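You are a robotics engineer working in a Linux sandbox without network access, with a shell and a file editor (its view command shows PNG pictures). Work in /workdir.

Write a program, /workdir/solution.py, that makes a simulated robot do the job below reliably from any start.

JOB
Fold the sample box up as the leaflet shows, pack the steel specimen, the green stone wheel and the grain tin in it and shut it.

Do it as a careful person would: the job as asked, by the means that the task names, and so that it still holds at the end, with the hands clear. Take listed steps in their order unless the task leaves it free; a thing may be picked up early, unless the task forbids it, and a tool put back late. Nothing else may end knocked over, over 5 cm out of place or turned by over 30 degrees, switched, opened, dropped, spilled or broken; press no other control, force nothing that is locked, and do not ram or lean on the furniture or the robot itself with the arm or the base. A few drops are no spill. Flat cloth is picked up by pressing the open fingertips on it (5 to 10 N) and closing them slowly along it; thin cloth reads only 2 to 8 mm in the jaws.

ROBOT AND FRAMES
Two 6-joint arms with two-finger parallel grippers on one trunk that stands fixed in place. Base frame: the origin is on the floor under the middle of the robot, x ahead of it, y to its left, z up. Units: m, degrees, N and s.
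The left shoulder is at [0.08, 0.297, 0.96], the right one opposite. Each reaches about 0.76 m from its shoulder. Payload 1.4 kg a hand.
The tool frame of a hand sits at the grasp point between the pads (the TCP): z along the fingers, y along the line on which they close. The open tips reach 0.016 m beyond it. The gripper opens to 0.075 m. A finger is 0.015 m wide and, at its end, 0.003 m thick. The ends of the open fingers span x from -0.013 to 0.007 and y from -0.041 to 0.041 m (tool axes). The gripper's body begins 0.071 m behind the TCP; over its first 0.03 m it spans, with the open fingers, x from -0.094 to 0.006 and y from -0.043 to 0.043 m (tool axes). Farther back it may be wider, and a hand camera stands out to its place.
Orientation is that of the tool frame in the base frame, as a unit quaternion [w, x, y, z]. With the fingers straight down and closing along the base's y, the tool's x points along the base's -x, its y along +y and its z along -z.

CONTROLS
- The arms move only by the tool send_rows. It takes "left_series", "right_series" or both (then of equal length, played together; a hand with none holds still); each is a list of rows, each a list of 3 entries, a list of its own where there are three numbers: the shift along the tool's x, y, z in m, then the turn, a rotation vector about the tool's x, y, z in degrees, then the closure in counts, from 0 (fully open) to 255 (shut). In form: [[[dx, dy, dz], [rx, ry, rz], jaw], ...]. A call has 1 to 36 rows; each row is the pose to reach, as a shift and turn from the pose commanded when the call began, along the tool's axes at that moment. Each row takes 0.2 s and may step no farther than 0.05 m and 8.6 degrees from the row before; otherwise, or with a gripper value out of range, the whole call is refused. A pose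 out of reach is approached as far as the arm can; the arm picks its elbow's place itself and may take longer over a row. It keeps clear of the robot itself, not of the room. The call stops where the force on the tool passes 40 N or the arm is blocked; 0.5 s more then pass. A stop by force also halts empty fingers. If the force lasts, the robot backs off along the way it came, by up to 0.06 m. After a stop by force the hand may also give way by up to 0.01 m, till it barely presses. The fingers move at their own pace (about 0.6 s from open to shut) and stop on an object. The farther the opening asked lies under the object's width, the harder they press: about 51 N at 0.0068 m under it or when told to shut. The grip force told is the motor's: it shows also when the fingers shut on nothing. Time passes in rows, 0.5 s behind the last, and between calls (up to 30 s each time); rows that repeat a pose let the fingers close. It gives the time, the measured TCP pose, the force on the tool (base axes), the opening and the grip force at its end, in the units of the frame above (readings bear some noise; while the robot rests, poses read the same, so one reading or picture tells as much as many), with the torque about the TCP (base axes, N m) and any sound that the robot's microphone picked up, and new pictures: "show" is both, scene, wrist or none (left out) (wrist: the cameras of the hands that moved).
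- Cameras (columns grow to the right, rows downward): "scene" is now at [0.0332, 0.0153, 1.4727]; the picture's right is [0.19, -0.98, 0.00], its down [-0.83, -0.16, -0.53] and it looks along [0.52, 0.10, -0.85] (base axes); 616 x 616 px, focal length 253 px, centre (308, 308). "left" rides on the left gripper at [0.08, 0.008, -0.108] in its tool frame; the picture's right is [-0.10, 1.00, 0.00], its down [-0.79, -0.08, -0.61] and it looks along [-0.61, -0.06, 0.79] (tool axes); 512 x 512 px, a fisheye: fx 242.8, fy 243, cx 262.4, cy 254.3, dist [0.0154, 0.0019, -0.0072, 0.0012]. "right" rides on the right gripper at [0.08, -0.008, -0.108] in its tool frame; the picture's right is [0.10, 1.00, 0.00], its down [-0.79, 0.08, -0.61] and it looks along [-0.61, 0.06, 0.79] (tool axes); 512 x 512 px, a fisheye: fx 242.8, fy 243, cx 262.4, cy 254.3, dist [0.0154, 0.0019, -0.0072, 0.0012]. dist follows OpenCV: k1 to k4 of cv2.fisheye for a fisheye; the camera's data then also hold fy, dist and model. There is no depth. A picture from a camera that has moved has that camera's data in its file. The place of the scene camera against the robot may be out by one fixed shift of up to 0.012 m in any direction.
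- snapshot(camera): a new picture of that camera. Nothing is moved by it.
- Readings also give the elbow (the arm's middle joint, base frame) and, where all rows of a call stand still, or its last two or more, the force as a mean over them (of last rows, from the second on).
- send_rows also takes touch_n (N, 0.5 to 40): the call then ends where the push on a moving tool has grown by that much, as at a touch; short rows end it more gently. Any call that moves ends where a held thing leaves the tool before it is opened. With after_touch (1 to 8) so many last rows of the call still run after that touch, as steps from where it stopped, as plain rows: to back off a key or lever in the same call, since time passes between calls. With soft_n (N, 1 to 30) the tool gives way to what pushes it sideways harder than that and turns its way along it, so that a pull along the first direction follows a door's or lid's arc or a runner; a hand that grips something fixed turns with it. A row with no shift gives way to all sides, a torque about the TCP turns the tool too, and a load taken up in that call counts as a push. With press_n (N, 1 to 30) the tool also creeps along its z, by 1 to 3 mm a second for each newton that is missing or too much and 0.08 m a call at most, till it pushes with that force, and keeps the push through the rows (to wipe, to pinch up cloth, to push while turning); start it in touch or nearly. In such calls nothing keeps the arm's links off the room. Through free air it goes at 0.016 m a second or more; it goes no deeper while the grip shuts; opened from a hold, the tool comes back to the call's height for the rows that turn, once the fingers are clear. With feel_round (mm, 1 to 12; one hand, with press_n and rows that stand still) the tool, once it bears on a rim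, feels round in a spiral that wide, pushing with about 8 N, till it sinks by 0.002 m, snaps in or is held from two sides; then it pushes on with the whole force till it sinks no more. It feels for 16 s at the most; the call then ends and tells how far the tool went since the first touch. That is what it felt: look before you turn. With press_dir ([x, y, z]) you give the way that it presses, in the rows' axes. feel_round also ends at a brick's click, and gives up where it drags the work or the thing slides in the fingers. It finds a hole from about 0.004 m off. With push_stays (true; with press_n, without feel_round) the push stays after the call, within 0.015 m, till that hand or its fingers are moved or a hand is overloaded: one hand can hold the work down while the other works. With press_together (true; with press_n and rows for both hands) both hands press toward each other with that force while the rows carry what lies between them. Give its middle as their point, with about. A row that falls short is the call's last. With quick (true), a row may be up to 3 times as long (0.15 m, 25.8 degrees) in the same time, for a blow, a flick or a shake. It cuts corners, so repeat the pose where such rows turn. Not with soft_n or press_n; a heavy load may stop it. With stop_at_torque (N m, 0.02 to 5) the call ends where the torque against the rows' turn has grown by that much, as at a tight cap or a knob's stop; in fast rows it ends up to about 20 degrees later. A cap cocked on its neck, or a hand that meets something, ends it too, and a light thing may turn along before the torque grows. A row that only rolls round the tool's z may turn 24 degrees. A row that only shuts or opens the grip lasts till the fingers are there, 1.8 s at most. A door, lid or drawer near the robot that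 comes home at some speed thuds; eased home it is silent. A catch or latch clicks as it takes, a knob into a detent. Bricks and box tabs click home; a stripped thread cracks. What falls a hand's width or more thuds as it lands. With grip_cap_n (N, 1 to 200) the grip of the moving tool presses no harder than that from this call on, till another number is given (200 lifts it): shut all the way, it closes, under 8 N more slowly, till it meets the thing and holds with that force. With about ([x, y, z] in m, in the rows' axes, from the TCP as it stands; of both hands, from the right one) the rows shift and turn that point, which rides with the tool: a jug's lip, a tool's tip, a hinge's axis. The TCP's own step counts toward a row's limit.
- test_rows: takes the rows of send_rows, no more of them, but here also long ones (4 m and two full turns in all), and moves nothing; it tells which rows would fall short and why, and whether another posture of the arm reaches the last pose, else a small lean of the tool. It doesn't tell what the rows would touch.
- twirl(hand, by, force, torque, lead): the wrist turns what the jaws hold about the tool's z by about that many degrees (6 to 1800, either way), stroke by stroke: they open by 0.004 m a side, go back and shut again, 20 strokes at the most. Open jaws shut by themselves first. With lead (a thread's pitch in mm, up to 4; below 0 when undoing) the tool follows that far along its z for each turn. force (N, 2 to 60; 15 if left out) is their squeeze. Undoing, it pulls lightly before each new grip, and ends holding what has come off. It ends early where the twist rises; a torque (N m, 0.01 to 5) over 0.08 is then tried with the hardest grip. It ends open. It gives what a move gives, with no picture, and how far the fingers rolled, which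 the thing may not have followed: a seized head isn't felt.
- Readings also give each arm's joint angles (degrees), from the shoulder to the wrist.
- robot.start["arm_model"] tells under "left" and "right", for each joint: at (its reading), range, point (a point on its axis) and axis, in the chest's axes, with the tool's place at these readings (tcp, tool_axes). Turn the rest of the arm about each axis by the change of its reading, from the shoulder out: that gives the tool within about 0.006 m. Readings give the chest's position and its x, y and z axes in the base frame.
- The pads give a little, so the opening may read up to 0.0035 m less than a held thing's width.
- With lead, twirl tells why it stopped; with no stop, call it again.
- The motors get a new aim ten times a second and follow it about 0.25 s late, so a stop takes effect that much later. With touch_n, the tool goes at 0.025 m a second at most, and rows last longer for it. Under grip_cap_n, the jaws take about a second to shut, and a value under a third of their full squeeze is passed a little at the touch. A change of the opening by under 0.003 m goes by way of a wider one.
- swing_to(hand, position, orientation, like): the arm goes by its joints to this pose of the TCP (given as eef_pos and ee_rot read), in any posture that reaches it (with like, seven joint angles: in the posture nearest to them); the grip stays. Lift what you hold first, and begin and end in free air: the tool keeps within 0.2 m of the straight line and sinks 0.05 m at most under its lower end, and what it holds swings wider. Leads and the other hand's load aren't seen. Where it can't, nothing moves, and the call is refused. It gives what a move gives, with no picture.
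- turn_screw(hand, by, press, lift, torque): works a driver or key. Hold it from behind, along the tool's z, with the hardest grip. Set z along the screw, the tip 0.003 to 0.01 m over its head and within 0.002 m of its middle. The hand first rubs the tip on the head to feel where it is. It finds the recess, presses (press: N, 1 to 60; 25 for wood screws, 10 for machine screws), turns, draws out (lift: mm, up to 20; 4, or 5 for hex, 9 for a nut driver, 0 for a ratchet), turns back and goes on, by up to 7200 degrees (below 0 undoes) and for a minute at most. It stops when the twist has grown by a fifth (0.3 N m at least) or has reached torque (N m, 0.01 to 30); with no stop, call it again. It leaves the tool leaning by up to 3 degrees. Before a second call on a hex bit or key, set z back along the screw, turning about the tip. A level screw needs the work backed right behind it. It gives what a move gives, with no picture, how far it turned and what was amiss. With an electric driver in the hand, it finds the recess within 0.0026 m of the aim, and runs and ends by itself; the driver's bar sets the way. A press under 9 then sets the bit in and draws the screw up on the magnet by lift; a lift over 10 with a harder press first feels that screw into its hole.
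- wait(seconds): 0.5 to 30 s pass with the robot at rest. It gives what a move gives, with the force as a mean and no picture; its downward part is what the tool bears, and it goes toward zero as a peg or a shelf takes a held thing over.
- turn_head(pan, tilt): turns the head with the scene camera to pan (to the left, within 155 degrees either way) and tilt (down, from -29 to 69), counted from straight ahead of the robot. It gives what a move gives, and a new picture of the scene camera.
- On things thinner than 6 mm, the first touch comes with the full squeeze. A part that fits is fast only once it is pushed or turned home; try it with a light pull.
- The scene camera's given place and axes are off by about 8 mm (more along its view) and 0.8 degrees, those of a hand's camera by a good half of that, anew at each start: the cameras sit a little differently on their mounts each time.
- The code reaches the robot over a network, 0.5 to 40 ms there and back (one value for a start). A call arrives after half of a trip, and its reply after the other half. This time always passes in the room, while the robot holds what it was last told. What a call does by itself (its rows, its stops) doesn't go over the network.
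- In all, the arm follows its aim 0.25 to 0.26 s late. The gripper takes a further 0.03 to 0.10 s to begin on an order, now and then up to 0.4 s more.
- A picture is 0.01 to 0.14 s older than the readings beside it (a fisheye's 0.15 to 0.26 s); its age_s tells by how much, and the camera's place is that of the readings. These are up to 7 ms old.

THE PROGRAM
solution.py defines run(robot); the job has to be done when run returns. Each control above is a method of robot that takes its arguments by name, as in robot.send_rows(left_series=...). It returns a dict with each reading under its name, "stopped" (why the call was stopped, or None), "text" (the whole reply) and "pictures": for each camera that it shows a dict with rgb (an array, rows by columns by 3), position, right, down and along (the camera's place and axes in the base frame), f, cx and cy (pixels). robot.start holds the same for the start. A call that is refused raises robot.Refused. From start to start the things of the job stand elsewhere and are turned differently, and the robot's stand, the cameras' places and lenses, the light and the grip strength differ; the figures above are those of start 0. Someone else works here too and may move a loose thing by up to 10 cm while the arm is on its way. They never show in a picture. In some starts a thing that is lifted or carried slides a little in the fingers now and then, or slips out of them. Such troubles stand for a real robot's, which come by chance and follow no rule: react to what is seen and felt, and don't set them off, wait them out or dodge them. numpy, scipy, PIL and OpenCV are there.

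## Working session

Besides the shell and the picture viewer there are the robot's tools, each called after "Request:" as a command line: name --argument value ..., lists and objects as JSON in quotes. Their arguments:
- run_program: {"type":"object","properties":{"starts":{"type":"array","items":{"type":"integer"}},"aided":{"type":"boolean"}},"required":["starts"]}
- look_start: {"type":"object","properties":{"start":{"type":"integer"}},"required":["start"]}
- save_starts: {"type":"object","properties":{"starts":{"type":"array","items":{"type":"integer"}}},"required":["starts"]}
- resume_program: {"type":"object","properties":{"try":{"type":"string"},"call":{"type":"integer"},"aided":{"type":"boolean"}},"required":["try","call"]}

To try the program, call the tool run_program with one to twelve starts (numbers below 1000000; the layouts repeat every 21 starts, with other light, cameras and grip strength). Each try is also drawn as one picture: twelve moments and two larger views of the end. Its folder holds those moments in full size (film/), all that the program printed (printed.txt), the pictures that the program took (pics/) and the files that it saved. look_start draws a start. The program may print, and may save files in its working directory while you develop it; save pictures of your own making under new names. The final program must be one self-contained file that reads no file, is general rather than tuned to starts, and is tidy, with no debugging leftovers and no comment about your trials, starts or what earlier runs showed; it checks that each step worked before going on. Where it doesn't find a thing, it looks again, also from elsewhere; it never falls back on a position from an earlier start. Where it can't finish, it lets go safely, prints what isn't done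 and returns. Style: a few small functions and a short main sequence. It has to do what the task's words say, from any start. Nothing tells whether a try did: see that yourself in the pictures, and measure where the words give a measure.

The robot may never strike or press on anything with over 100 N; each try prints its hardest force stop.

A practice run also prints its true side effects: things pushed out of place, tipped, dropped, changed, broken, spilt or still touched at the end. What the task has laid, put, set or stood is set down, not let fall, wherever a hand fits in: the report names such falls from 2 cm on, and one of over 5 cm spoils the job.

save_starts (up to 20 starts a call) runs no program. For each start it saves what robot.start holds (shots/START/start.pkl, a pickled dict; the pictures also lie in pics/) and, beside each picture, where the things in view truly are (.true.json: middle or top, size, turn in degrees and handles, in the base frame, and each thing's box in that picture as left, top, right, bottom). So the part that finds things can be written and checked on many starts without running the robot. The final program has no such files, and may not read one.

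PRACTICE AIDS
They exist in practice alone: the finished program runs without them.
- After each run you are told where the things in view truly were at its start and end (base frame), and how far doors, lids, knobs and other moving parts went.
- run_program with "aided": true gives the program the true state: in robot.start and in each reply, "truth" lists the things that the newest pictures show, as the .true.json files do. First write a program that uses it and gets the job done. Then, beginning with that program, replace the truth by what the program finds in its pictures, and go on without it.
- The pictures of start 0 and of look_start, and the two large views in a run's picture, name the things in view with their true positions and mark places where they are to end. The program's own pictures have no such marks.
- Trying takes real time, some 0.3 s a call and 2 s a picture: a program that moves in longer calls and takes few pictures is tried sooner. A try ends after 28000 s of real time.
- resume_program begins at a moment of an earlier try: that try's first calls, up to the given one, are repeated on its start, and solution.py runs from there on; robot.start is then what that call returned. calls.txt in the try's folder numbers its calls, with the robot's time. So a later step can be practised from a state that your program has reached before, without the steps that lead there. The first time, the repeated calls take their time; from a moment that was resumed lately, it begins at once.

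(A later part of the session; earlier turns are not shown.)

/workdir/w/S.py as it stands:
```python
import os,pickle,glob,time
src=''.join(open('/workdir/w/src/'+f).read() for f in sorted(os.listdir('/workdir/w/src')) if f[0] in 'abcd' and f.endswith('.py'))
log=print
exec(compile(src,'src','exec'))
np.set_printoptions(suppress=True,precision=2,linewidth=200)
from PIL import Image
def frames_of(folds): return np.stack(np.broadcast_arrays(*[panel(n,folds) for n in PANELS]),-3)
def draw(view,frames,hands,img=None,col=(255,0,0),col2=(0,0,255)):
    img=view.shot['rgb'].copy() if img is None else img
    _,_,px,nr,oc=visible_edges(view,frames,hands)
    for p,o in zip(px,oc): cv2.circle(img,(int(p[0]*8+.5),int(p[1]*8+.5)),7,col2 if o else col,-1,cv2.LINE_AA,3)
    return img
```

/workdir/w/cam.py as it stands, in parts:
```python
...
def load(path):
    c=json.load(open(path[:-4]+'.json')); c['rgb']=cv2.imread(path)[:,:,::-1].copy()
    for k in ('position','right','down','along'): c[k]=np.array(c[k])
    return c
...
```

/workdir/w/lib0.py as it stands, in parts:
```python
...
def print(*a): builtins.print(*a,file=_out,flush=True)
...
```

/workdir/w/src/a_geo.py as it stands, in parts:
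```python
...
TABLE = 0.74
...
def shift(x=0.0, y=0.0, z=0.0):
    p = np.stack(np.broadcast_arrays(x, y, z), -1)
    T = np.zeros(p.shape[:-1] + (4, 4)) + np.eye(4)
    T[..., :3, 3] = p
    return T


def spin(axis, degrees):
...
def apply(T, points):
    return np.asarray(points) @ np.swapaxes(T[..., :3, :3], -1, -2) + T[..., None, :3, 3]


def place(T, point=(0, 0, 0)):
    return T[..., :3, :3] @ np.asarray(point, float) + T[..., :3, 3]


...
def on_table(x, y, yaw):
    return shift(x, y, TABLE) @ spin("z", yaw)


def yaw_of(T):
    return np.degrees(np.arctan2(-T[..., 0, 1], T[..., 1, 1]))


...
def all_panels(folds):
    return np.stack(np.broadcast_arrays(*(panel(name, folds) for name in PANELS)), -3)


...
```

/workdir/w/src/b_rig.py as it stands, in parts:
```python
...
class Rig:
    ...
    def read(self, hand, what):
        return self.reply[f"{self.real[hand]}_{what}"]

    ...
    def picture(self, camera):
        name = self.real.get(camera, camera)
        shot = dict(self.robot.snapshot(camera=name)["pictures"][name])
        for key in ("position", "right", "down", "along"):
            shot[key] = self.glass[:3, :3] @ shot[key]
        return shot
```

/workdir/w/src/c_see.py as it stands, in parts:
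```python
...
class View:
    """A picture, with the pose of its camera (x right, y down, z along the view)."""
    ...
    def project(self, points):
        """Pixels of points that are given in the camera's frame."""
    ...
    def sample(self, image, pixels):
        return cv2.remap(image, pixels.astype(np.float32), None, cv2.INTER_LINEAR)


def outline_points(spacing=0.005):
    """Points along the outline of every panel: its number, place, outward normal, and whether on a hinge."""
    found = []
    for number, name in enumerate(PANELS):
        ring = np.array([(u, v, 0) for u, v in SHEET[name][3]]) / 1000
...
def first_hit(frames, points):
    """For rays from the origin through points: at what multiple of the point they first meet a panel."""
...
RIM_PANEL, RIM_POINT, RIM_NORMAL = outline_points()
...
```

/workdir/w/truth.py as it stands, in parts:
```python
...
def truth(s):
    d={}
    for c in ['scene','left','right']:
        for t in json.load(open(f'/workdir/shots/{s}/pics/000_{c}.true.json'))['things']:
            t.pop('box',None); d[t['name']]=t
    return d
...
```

View /workdir/w/a.png

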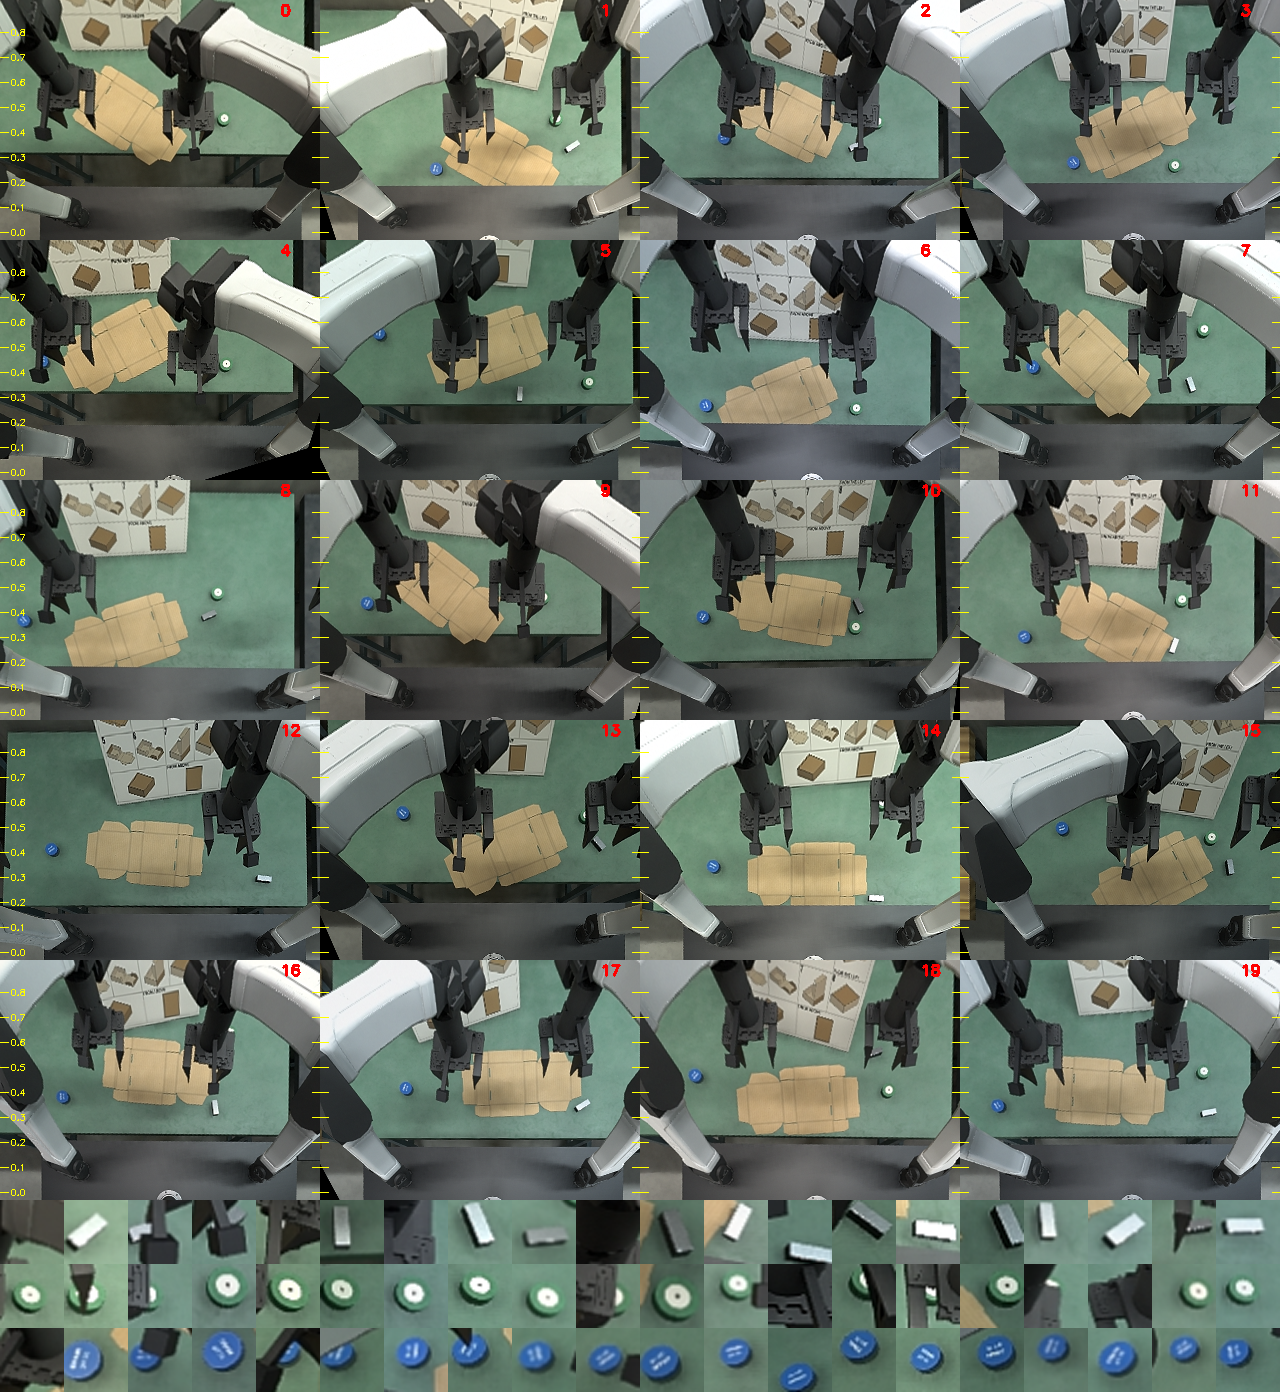

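```bash
cd /workdir/w; python - <<'E'
import sys; sys.path.insert(0,'/workdir/w')
from S import *
from truth import truth
rows=[]
for name in ('steel specimen','green stone wheel','grain tin'):
    ims=[]
    for s in range(20):
        st=pickle.load(open(f'/workdir/shots/{s}/start.pkl','rb')); t=truth(s).get(name)
        for c in ('left','right'):
            if not t: continue
            v=View(st['pictures'][c]); q=apply(inv(v.pose),[t['centre']]); p=v.project(q)[0]
            if norm(p-256)<215 and norm(q)<0.48:
                ims.append(cv2.resize(cv2.getRectSubPix(v.shot['rgb'],(64,64),tuple(map(float,p))),(100,100),interpolation=cv2.INTER_CUBIC))
    print(name,len(ims)); ims=(ims+[np.zeros((100,100,3),np.uint8)]*12)[:12]
    rows.append(np.hstack(ims))
sc=[cv2.resize(pickle.load(open(f'/workdir/shots/{s}/start.pkl','rb'))['pictures']['scene']['rgb'],(600,600)) for s in (8,12)]
cv2.imwrite('a.png',np.vstack(rows+[np.hstack(sc)])[...,::-1])
st=pickle.load(open(f'/workdir/shots/0/start.pkl','rb')); print([(j['range']) for j in st['arm_model']['left']['joints']] if 'joints' in st['arm_model']['left'] else st['arm_model']['left'])
E
grep -h -o "leaflet[^;]*" ../runs/*/printed.txt ../start0/pics/*.json 2>/dev/null | head -3
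```

```text
steel specimen 18
green stone wheel 16
grain tin 14
{'at': [9.75, 4.58, 0.0, 101.53, 73.86, 90.25, 9.72], 'range': [[-148.0, 173.0], [-88.0, 118.0], [0.0, 0.0], [2.0, 175.0], [-88.0, 88.0], [2.0, 178.0], [-118.0, 118.0]], 'point': [[0.06, 0.3, -0.0409], [0.0797, 0.2966, 0.0], [0.0797, 0.2966, 0.0], [0.1005, 0.293, 0.2632], [0.3489, 0.2503, 0.2528], [0.3878, 0.2436, 0.1788], [0.349, 0.2505, 0.1435]], 'axis': [[0.0, 0.0, -1.0], [0.1694, 0.9855, 0.0], [0.0, 0.0, 0.0], [0.1694, 0.9855, 0.0], [0.1694, 0.9855, 0.0], [0.9855, -0.1694, 0.0006], [-0.0013, -0.0041, 1.0]], 'slides': [False, False, False, False, False, False, False], 'tcp': [0.3051, 0.251, 0.0125], 'tool_axes': [[-1.0, 0.0006, -0.0013], [0.0006, 1.0, 0.0041], [0.0013, 0.0041, -1.0]]}
leaflet', 'centre': [0.753, 0.038, 0.873], 'size': [0.42, 0.193, 0.265], 'yaw': -82.0, 'tilt': 0, 'foot_top_z': [0.74, 1.005]}]
```

View /workdir/w/a.png

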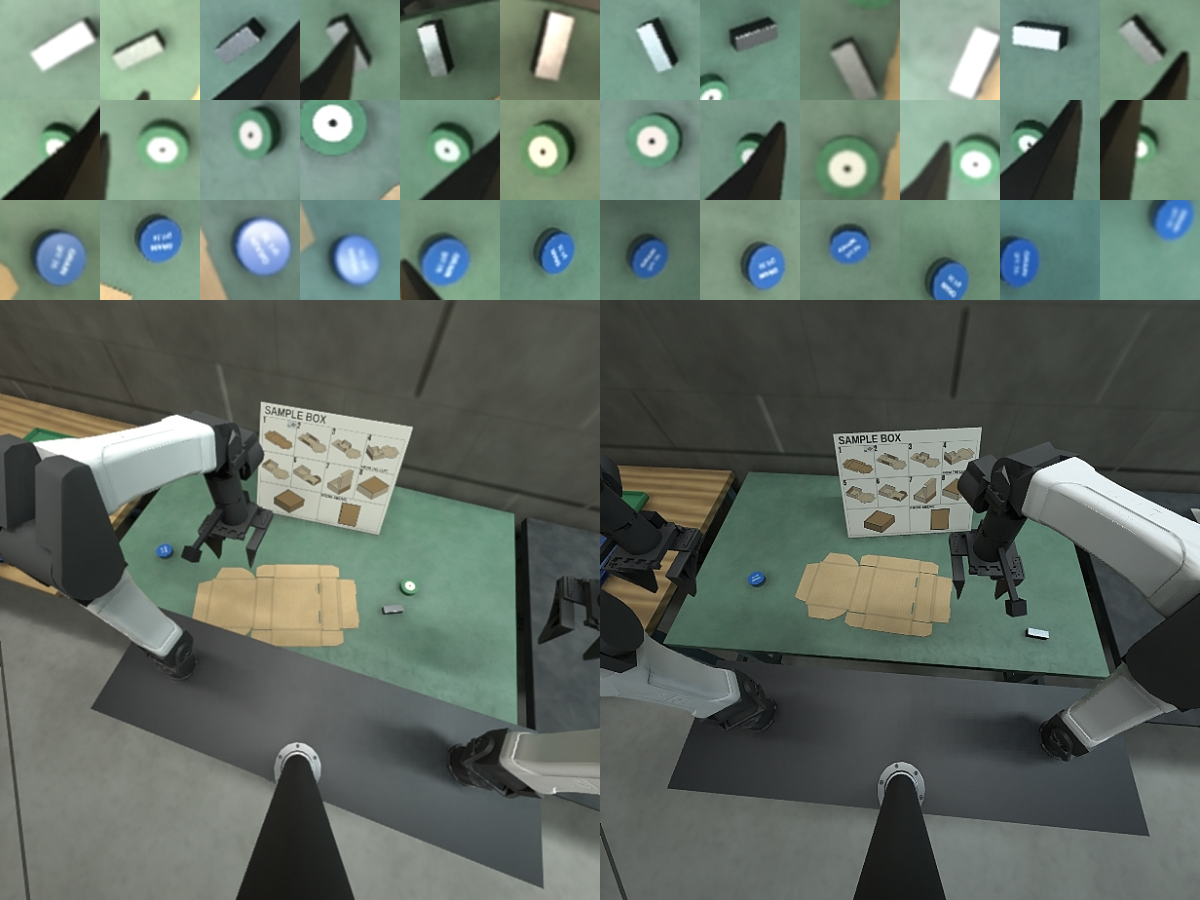

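```bash
cd /workdir/w; cat > src/c_zfind.py <<'E'


# ---------------------------------------------------------------- finding things

STEEL, WHEEL, TIN = "steel specimen", "green stone wheel", "grain tin"
SIZES = {STEEL: (0.055, 0.02, 0.02), WHEEL: (0.05, 0.05, 0.018), TIN: (0.048, 0.048, 0.019)}
MIDDLE = np.array([0.42, 0.0])        # of the stretch of table that the arms can reach


def ramp(value, low, high):
    return np.clip((value - low) / (high - low), 0, 1)


def grid(middle, reach, step):
    axes = [m + np.arange(-(r // s), r // s + 1) * s for m, r, s in zip(middle, reach, step)]
    return np.stack(np.meshgrid(*axes, indexing="ij"), -1)


def colours(view, around):
    """How much each pixel looks like the table, card and so on, judged against the table round a place."""
    image = np.log(view.rgb + 6)
    spots = grid((*around, TABLE), (0.2, 0.3, 0), (0.01, 0.01, 1)).reshape(-1, 3)
    samples = np.stack([view.at(channel, spots) for channel in np.moveaxis(image, -1, 0)], -1)
    green = samples[(samples[:, 1] > samples[:, 0] + 0.08) & (samples[:, 1] > 3.9)]
    red, light, blue = np.moveaxis(image - (np.median(green, 0) if len(green) else 0), -1, 0)
    red, blue, lit = red - light, blue - light, ramp(light, -1.1, -0.8)
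    maps = {"table": lit * ramp(np.hypot(red, blue), 0.2, 0.1) * ramp(light, 0.5, 0.35),
            "card": lit * ramp(red - blue, 0.35, 0.5) * ramp(red, 0.15, 0.3),
            "blue": ramp(blue, 0.2, 0.35) * ramp(blue - red, 0.05, 0.25),
            "green": ramp(red, -0.05, -0.2) * ramp(blue, 0.2, 0.05)}
    maps["ground"] = np.maximum(maps["table"], maps["card"])
    maps["grey"] = 1 - np.max([maps[key] for key in ("ground", "blue", "green")], 0)
    maps["pale"] = maps["grey"] * ramp(light, -0.15, 0.1)
    return maps


def search(score, guesses, step):
    """The pose on the table that scores best, starting from a grid of (x, y, yaw), and its score."""
    rng, guesses = np.random.default_rng(0), guesses.reshape(-1, 3)
    for spread in np.geomspace(1, 0.05, 6):
        scores = np.concatenate([score(on_table(*part.T)) for part in np.array_split(guesses, len(guesses) // 2000 + 1)])
        best = guesses[np.argsort(-scores)[:20]]
        guesses = np.r_[best, np.repeat(best, 20, 0) + rng.normal(0, spread / 2, (20 * len(best), 3)) * step]
    return on_table(*best[0]), scores.max()


def find_box(view, folds, around, reach, yaw=0, turn=180):
    """Pose at which the box covers card and no bare table."""
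    maps = colours(view, around)
    evidence, step = maps["card"] - maps["table"], (0.016, 0.016, 8)
    points = apply(all_panels(folds)[RIM_PANEL], (RIM_POINT - 0.003 * RIM_NORMAL)[:, None])[::5, 0]
    return search(lambda poses: view.at(evidence, apply(poses, points)).mean(-1),
                  grid((*around, yaw), (*reach, turn), step), step)


def contour(name):
    """Points round the foot of one of the goods, and their outward normals."""
    length, width, _ = SIZES[name]
    if name != STEEL:
        normals = place(spin("z", np.arange(0, 360, 30)), X)
        return normals * width / 2, normals
    half = [((x, width / 2, 0), Y) for x in (-0.021, -0.007, 0.007, 0.021)] + [((length / 2, y, 0), X) for y in (-0.005, 0, 0.005)]
    return np.swapaxes(np.r_[half, np.negative(half)], 0, 1)


def find_good(view, name, around, reach):
    """Pose of one of the goods, or None if it is not seen."""
    maps, (points, normals), height = colours(view, around), contour(name), SIZES[name][2]

    def share(key, poses, *sets):
        return view.at(maps[key], apply(poses, np.concatenate(sets, -2))).mean(-1)

    def score(poses):
        hidden = (place(inv(poses), place(view.pose)) @ normals.T < 0)[..., None]
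        silhouette, top = points + hidden * height * Z, points + height * Z
        beside = share("ground", poses, silhouette + 0.002 * normals, silhouette + 0.007 * normals)
        if name == STEEL:
            return beside * share("grey", poses, silhouette - 0.0015 * normals, top - 0.006 * normals + 0 * hidden)
        if name == TIN:
            return beside * share("blue", poses, top - 0.002 * normals, top - 0.007 * normals)
        return share("pale", poses, top - 0.013 * normals, top - 0.017 * normals) * share("green", poses, top - 0.003 * normals, top - 0.007 * normals)

    step = (0.006, 0.006, 20)
    guesses = grid((*around, 0), (*reach, 80 * (name == STEEL)), step).reshape(-1, 3)
    middle = np.c_[guesses[:, :2], np.full(len(guesses), TABLE + height)]
    likely = view.at(cv2.blur(maps[{STEEL: "grey", WHEEL: "pale", TIN: "blue"}[name]], (5, 5)), middle) > 0.2
    pose, found = search(score, guesses[likely], step) if likely.any() else (None, 0)
    return pose, found


def find_leaflet(view, maps):
    """Frame at the middle of the leaflet's foot, with x toward its back."""
    def edges(inset):
        foot = [(0, y, inset) for y in np.linspace(-0.19, 0.19, 15)]
        return apply(spin("y", 22), foot + [(0, s * (0.21 - inset), z) for s in (-1, 1) for z in np.arange(0.01, 0.1, 0.02)])

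    step = (0.012, 0.02, 6)
    return search(lambda poses: view.at(maps["pale"], apply(poses, np.r_[edges(0.004), edges(0.012)])).mean(-1)
                  * view.at(maps["ground"], apply(poses, np.r_[edges(-0.004), edges(-0.012)])).mean(-1),
                  grid((0.65, 0, 0), (0.25, 0.4, 30), step), step)


def table_limits(view, maps):
    """x of the table's near edge, as far as it shows, and y of its two ends."""
    spots = grid((0.35, 0, TABLE), (0.25, 0.8, 0), (0.005, 0.005, 1))[:, :, 0]
    rows = view.at(maps["ground"], spots)[:, abs(spots[0, :, 1]) < 0.4].mean(1) > 0.5
    columns = view.at(maps["table"], spots)[rows].mean(0) > 0.25
    columns = cv2.morphologyEx(columns.astype(np.uint8), cv2.MORPH_OPEN, np.ones((25, 1))).ravel() > 0
    return spots[np.argmax(rows), 0, 0], spots[0, columns, 1].min(initial=0), spots[0, columns, 1].max(initial=0)
E
python - <<'E'
s=open('src/c_see.py').read()
s=s.replace('''        return cv2.remap(image, pixels.astype(np.float32), None, cv2.INTER_LINEAR)
''','''        return cv2.remap(image, pixels.astype(np.float32), None, cv2.INTER_LINEAR)

    def at(self, image, points):
        """An image's values at points of the room; zero outside the picture."""
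        return self.sample(image, self.project(apply(inv(self.pose), np.atleast_2d(points))).reshape(-1, points.shape[-2], 2)).reshape(points.shape[:-1]) \\
            if points.ndim > 2 else np.concatenate([self.at(image, points[None, i:i + 30000])[0] for i in range(0, len(points), 30000)])
''')
open('src/c_see.py','w').write(s)
E
cat > v8.py <<'E'
from S import *
from truth import truth
import sys
for s in range(20):
    st=pickle.load(open(f'/workdir/shots/{s}/start.pkl','rb')); T=truth(s); t0=time.time(); out=f'{s:2d}'
    v=View(st['pictures']['scene']); m=colours(v,MIDDLE)
    b,sc=find_box(v,{},MIDDLE+(0,0.05),(0.2,0.3)); t=T['sample box']
    out+=' box %3d %3d %3d %.2f'%(*(1000*(place(b)-t['centre'])[:2]),(yaw_of(b)-t['yaw']+180)%360-180,sc)
    l,sc=find_leaflet(v,m); out+=' |L %.2f %.2f %3d %.2f'%(*place(l)[:2],yaw_of(l),sc)+' |T %.2f %.2f %.2f'%table_limits(v,m)
    for n in SIZES:
        p,sc=find_good(v,n,MIDDLE,(0.3,0.65)); t=T.get(n)
        out+=' |'+('none' if p is None else '%.2f '%sc+('?' if t is None else '%3d'%(1000*norm((place(p)-t['centre'])[:2]))+(' y%d'%((yaw_of(p)-t['yaw']+90)%180-90) if n==STEEL else '')))
    print(out,'%.1fs'%(time.time()-t0))
E
python v8.py
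```

```text
 0 box -58 -88 -178 0.58 |L 0.74 0.19   2 0.40 |T 0.31 -0.49 0.71 |0.57 232 y-10 |0.41   8 |none 1.7s
 1 box -70 -67 -19 0.55 |L 0.54 0.38  26 0.42 |T 0.19 -0.52 0.58 |0.83  12 y-1 |0.13  13 |0.86  17 1.6s
 2 box  11  38   0 0.44 |L 0.69 0.17 -18 0.32 |T 0.22 -0.51 0.71 |0.57  36 y59 |0.09  21 |0.54  22 1.5s
 3 box  12  -1   0 0.80 |L 0.61 0.08   0 0.43 |T 0.20 -0.59 0.58 |0.57  23 y-17 |0.73  11 |0.88  11 1.4s
 4 box  10   5   0 0.68 |L 0.72 0.23   2 0.53 |T 0.32 -0.48 0.76 |0.58 645 y61 |0.72   5 |0.32  16 1.6s
 5 box   9  21   0 0.50 |L 0.59 0.43  36 0.41 |T 0.26 -0.56 0.60 |0.77  14 y1 |0.79  17 |0.49  16 1.7s
 6 box -14  25   7 0.65 |L 0.54 0.22  -3 0.37 |T 0.20 -0.47 0.66 |0.56 661 y68 |0.63   6 |0.85  12 1.4s
 7 box -70 -69 177 0.72 |L 0.67 -0.02 -11 0.41 |T 0.27 -0.53 0.71 |0.77  11 y0 |0.55  13 |0.74  21 1.4s
 8 box  -4   3   0 0.84 |L 0.63 0.16   2 0.71 |T 0.18 -0.48 0.75 |0.68   8 y0 |0.36  10 |0.83  13 1.2s
 9 box -78 -76 171 0.64 |L 0.71 0.12  -7 0.40 |T 0.31 -0.43 0.73 |0.56 584 y-67 |0.09   6 |0.77   3 1.6s
10 box  -4   2   0 0.84 |L 0.65 -0.06  37 0.36 |T 0.21 -0.49 0.75 |0.79   4 y3 |0.79   4 |0.88  14 1.3s
11 box  13   1   0 0.66 |L 0.54 0.05  36 0.32 |T 0.20 -0.48 0.74 |0.67  16 y4 |0.36  17 |0.82  11 1.3s
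12 box -37 102 -176 0.64 |L 0.62 0.02   8 0.74 |T 0.19 -0.54 0.68 |0.90  33 y0 |0.05 246 |0.86  34 1.3s
13 box  18  -3   0 0.80 |L 0.72 0.01  -1 0.35 |T 0.28 -0.59 0.58 |0.68  21 y-1 |0.13  19 |0.84  25 1.6s
14 box  -9 111 -175 0.79 |L 0.68 -0.10   4 0.67 |T 0.19 -0.59 0.59 |0.87  11 y1 |0.06   3 |0.85   2 1.5s
15 box   7 -17   0 0.74 |L 0.66 -0.31  30 0.30 |T 0.19 -0.66 0.43 |0.80  23 y0 |0.82  23 |0.87  13 1.6s
16 box  19  14   0 0.49 |L 0.71 -0.05  12 0.28 |T 0.23 -0.47 0.57 |0.67  18 y1 |0.05  19 |0.83  23 1.6s
17 box   1   0   0 0.62 |L 0.67 0.09  19 0.53 |T 0.22 -0.58 0.54 |0.77   4 y0 |0.06 342 |0.87   2 1.6s
18 box  12 -10   0 0.86 |L 0.58 -0.08 -17 0.39 |T 0.22 -0.56 0.55 |0.64  23 y-8 |0.37  20 |0.75  22 1.4s
19 box   8  13   0 0.76 |L 0.73 0.00   4 0.48 |T 0.22 -0.47 0.78 |0.74   9 y0 |0.39  12 |0.81  26 1.4s
```

```bash
cd /workdir/w; cat > v9.py <<'E'
from S import *
from truth import truth
for s in range(20):
    st=pickle.load(open(f'/workdir/shots/{s}/start.pkl','rb')); T=truth(s)
    for c in ('scene','right'):
        v=View(st['pictures'][c]); t=T.get(WHEEL)
        if not t: continue
        q=apply(inv(v.pose),[t['centre']]); p=v.project(q)[0]
        if c!='scene' and (norm(p-256)>215 or norm(q)>0.48): continue
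        m=colours(v,t['centre'][:2]); P,sc=find_good(v,WHEEL,t['centre'][:2],(0.03,0.03))
        if P is None or sc<0.3: continue
        im=np.log(v.rgb+6); out=f'{s:2d} {c:5s} {sc:.2f}'
        def col(r):
            pts=apply(P,place(spin('z',np.arange(0,360,20)),X)*r+0.018*Z); return np.median([v.at(ch,pts) for ch in np.moveaxis(im,-1,0)],1)
        tab=col(0.06); out+=' tab %s'%np.exp(tab).round()
        for r in (0.009,0.012,0.015,0.018,0.021,0.024):
            d=col(r)-tab; out+=' |%4.0f%4.0f%4.0f'%(100*(d[0]-d[1]),100*(d[2]-d[1]),100*d[1])
        print(out)
E
python v9.py
```

```text
 0 scene 0.39 tab [133. 161. 135.] |  17  12  46 |  12   8  40 |   1  -0  20 | -12  -9   2 | -16 -11  -4 | -13  -9  -7
 1 right 0.74 tab [145. 175. 149.] |  19  16  40 |  15  13  38 |  -1   0  20 | -17 -11   7 | -19 -11   5 | -14  -9  -1
 3 scene 0.75 tab [117. 144. 134.] |  19   5  54 |  15   3  50 |   3  -3  24 | -16 -12   1 | -22 -13  -2 | -16 -10  -5
 3 right 1.00 tab [131. 159. 150.] |  20   6  49 |  19   6  49 |  -3  -4  16 | -26 -14   2 | -26 -14   1 | -21 -12  -2
 4 scene 0.64 tab [119. 150. 125.] |  22  12  55 |  20  11  48 |   4  -1  19 | -13 -11   0 | -16 -12   0 | -13  -9  -4
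 4 right 0.66 tab [121. 157. 135.] |  21  12  50 |  16   9  44 |   0  -2  21 | -15 -12   5 | -18 -12   2 | -20 -14 -18
 5 scene 0.68 tab [ 96. 126. 108.] |  21   7  60 |  17   5  53 |   4  -3  21 | -14 -12  -1 | -16 -12  -3 | -11  -7  -3
 5 right 0.83 tab [138. 161. 127.] |  15  13  48 |  14  12  47 |   4  -0  18 | -16 -13  -3 | -20 -13  -3 | -14  -9  -6
 6 scene 0.58 tab [113. 142. 135.] |  21   5  58 |  17   3  49 |   3  -3  21 | -13 -10   3 | -18 -11  -0 | -14  -8  -4
 6 right 0.94 tab [130. 159. 147.] |  24   5  45 |  19   3  42 |  -1  -5  15 | -22 -13   1 | -23 -13   1 | -15  -9  -6
 7 scene 0.43 tab [118. 154. 134.] |  25  13  52 |  23  11  45 |   8   1  23 |  -7  -6   4 | -14 -10  -1 | -14  -8  -5
 8 scene 0.33 tab [122. 159. 139.] |  25  11  45 |  18   7  40 |   5  -1  21 |  -9  -8   6 | -14 -10   2 | -12  -8  -3
10 scene 0.71 tab [ 97. 122. 103.] |  21  10  59 |  18   9  56 |   6   2  25 | -14  -8  -4 | -20  -9  -3 | -16  -7 -11
10 right 0.88 tab [126. 149. 120.] |  18  13  51 |  16  12  49 |   3   5  22 | -23 -10  -5 | -27 -10  -6 | -24  -8 -11
11 scene 0.31 tab [121. 146. 131.] |  16   7  53 |  10   4  47 |   1  -2  30 | -11  -8  14 | -13  -9   6 | -15 -10  -7
11 right 0.76 tab [159. 191. 170.] |  18  12  31 |  15  10  31 |   0  -1  18 | -19 -11   6 | -20 -12   4 | -18 -11  -8
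14 right 0.42 tab [102. 134. 116.] |  21  13  66 |  11   6  53 |  -8  -6  26 | -16  -9  20 | -14  -8  18 | -12  -7   6
15 scene 0.60 tab [ 87. 116. 100.] |  24   8  66 |  20   6  61 |   7  -1  33 | -12 -10   6 | -16 -12   6 | -13  -9   1
15 right 0.64 tab [115. 154. 137.] |  23  11  52 |  16   7  43 |  -0  -2  19 | -18 -10   6 | -19 -11   4 | -11  -7  -2
18 scene 0.35 tab [118. 147. 129.] |  21   7  50 |  17   5  45 |   6  -1  21 |  -7  -8   2 | -14 -11  -5 | -12  -9  -8
18 right 0.96 tab [155. 192. 175.] |  22   9  31 |  20   9  30 |   2  -2  13 | -20 -14  -4 | -22 -14  -2 | -15 -10  -6
19 scene 0.34 tab [115. 149. 139.] |  22   6  49 |  16   3  44 |   6  -2  24 |  -7  -8   6 | -14 -10  -1 | -12  -8  -4
19 right 0.57 tab [141. 178. 160.] |  23   9  38 |  15   5  33 |  -5  -5   8 | -17 -10   2 | -17  -9  -1 | -11  -6  -5
```

```bash
cd /workdir/w; python - <<'E'
s=open('src/c_zfind.py').read()
s=s.replace('ramp(np.hypot(red, blue), 0.2, 0.1) * ramp(light, 0.5, 0.35)','ramp(np.hypot(red, blue), 0.17, 0.1) * ramp(light, 0.45, 0.3)')
s=s.replace('"green": ramp(red, -0.05, -0.2) * ramp(blue, 0.2, 0.05)}','"green": ramp(red + blue, -0.08, -0.2) * ramp(red, 0, -0.06)}')
s=s.replace('''    maps["grey"] = 1 - np.max([maps[key] for key in ("ground", "blue", "green")], 0)
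    maps["pale"] = maps["grey"] * ramp(light, -0.15, 0.1)
''','''    maps["dull"] = 1 - np.max([maps[key] for key in ("ground", "blue", "green")], 0)
    maps["grey"], maps["pale"] = maps["dull"] * lit, maps["dull"] * ramp(light, -0.2, 0.05)
''')
s=s.replace('''return beside * share("grey", poses, silhouette - 0.0015 * normals, top - 0.006 * normals + 0 * hidden)''','''return beside * share("dull", poses, silhouette - 0.0015 * normals) * share("grey", poses, top - 0.005 * normals)''')
s=s.replace('top - 0.013 * normals, top - 0.017 * normals) * share("green", poses, top - 0.003 * normals, top - 0.007 * normals)','top - 0.012 * normals, top - 0.016 * normals) * share("green", poses, top - 0.003 * normals, top - 0.007 * normals)')
s=s.replace("best = guesses[np.argsort(-scores)[:20]]","best = guesses[np.argsort(-scores)[:40]]").replace("np.repeat(best, 20, 0) + rng.normal(0, spread / 2, (20 * len(best), 3))","np.repeat(best, 15, 0) + rng.normal(0, spread / 2, (15 * len(best), 3))")
s=s.replace('''    points = apply(all_panels(folds)[RIM_PANEL], (RIM_POINT - 0.003 * RIM_NORMAL)[:, None])[::5, 0]
    return search(lambda poses: view.at(evidence, apply(poses, points)).mean(-1),
''','''    frames = all_panels(folds)
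    inside, outside = (apply(frames[RIM_PANEL], (RIM_POINT + gap * RIM_NORMAL)[:, None])[::3, 0] for gap in (-0.004, 0.008))
    free = np.isinf(first_hit(shift(z=-1) @ frames, outside * (1, 1, 0) - Z))
    points = np.r_[inside[free], inside[~free][::3], outside[free]]
    signs = np.where(np.arange(len(points)) < len(points) - free.sum(), 1, -1)
    return search(lambda poses: (view.at(evidence, apply(poses, points)) * signs).mean(-1),
''')
open('src/c_zfind.py','w').write(s)
E
python v8.py
```

```text
 0 box   1   8   0 0.48 |L 0.65 0.24 -32 0.44 |T 0.31 -0.49 0.71 |0.43 104 y51 |0.62   6 |none 1.7s
 1 box   1  14   0 0.48 |L 0.54 0.38  26 0.45 |T 0.19 -0.52 0.58 |0.76  13 y-2 |0.21  13 |0.84  17 1.7s
 2 box   1  20   0 0.45 |L 0.69 0.17 -18 0.33 |T 0.22 -0.51 0.71 |0.48  20 y3 |0.13  22 |0.53  22 1.7s
 3 box  12  -2   0 0.73 |L 0.60 0.08   0 0.43 |T 0.20 -0.59 0.58 |0.48 291 y50 |0.88  11 |0.86  11 1.5s
 4 box   9   6   0 0.56 |L 0.72 0.23   2 0.53 |T 0.32 -0.48 0.76 |0.43 138 y-23 |0.87   4 |0.32  16 1.7s
 5 box   8  15   0 0.54 |L 0.60 0.41  34 0.41 |T 0.26 -0.56 0.60 |0.63  14 y2 |0.90  17 |0.48  16 1.7s
 6 box   5   4  -1 0.55 |L 0.54 0.22  -3 0.38 |T 0.20 -0.47 0.65 |0.42 258 y80 |0.83   6 |0.82  12 1.7s
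 7 box  11  10   0 0.60 |L 0.67 -0.02 -11 0.41 |T 0.27 -0.53 0.71 |0.65  11 y0 |0.76  14 |0.72  19 1.6s
 8 box  -3   0  -1 0.69 |L 0.63 0.16   2 0.72 |T 0.18 -0.48 0.75 |0.49 475 y63 |0.62   7 |0.82  12 1.6s
 9 box  -1   0   0 0.50 |L 0.71 0.12  -6 0.42 |T 0.31 -0.43 0.72 |0.43  75 y-11 |0.12   5 |0.75   3 1.7s
10 box  -5   0   1 0.73 |L 0.69 -0.08  39 0.35 |T 0.21 -0.49 0.75 |0.68   4 y3 |0.95   4 |0.86  14 1.5s
11 box  15   2   0 0.56 |L 0.54 0.05  36 0.33 |T 0.20 -0.48 0.74 |0.62  17 y4 |0.62  18 |0.81  11 1.6s
12 box -32  -5   0 0.71 |L 0.62 0.02   8 0.75 |T 0.19 -0.54 0.68 |0.86  33 y0 |0.03 246 |0.85  35 1.5s
13 box  19  -6   0 0.58 |L 0.71 0.01  -1 0.37 |T 0.28 -0.59 0.58 |0.55  22 y0 |0.14  23 |0.83  26 1.6s
14 box   3  -3   0 0.64 |L 0.68 -0.09   4 0.67 |T 0.19 -0.59 0.59 |0.85  11 y1 |0.06   6 |0.83   2 1.6s
15 box   8 -18   0 0.61 |L 0.58 0.23  27 0.31 |T 0.19 -0.66 0.43 |0.71  23 y-1 |0.94  23 |0.86  12 1.7s
16 box  17  14   0 0.53 |L 0.70 -0.05  12 0.32 |T 0.23 -0.47 0.56 |0.44  19 y0 |0.08  17 |0.81  23 1.6s
17 box   1   0   0 0.64 |L 0.67 0.09  19 0.54 |T 0.22 -0.58 0.54 |0.66   4 y0 |0.05 343 |0.85   2 1.6s
18 box   9 -10   0 0.61 |L 0.58 -0.08 -17 0.42 |T 0.22 -0.56 0.55 |0.49  60 y71 |0.61  22 |0.74  22 1.5s
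19 box   9  12   0 0.64 |L 0.73 0.00   5 0.49 |T 0.22 -0.47 0.78 |0.59   9 y0 |0.64  13 |0.79  26 1.6s
```

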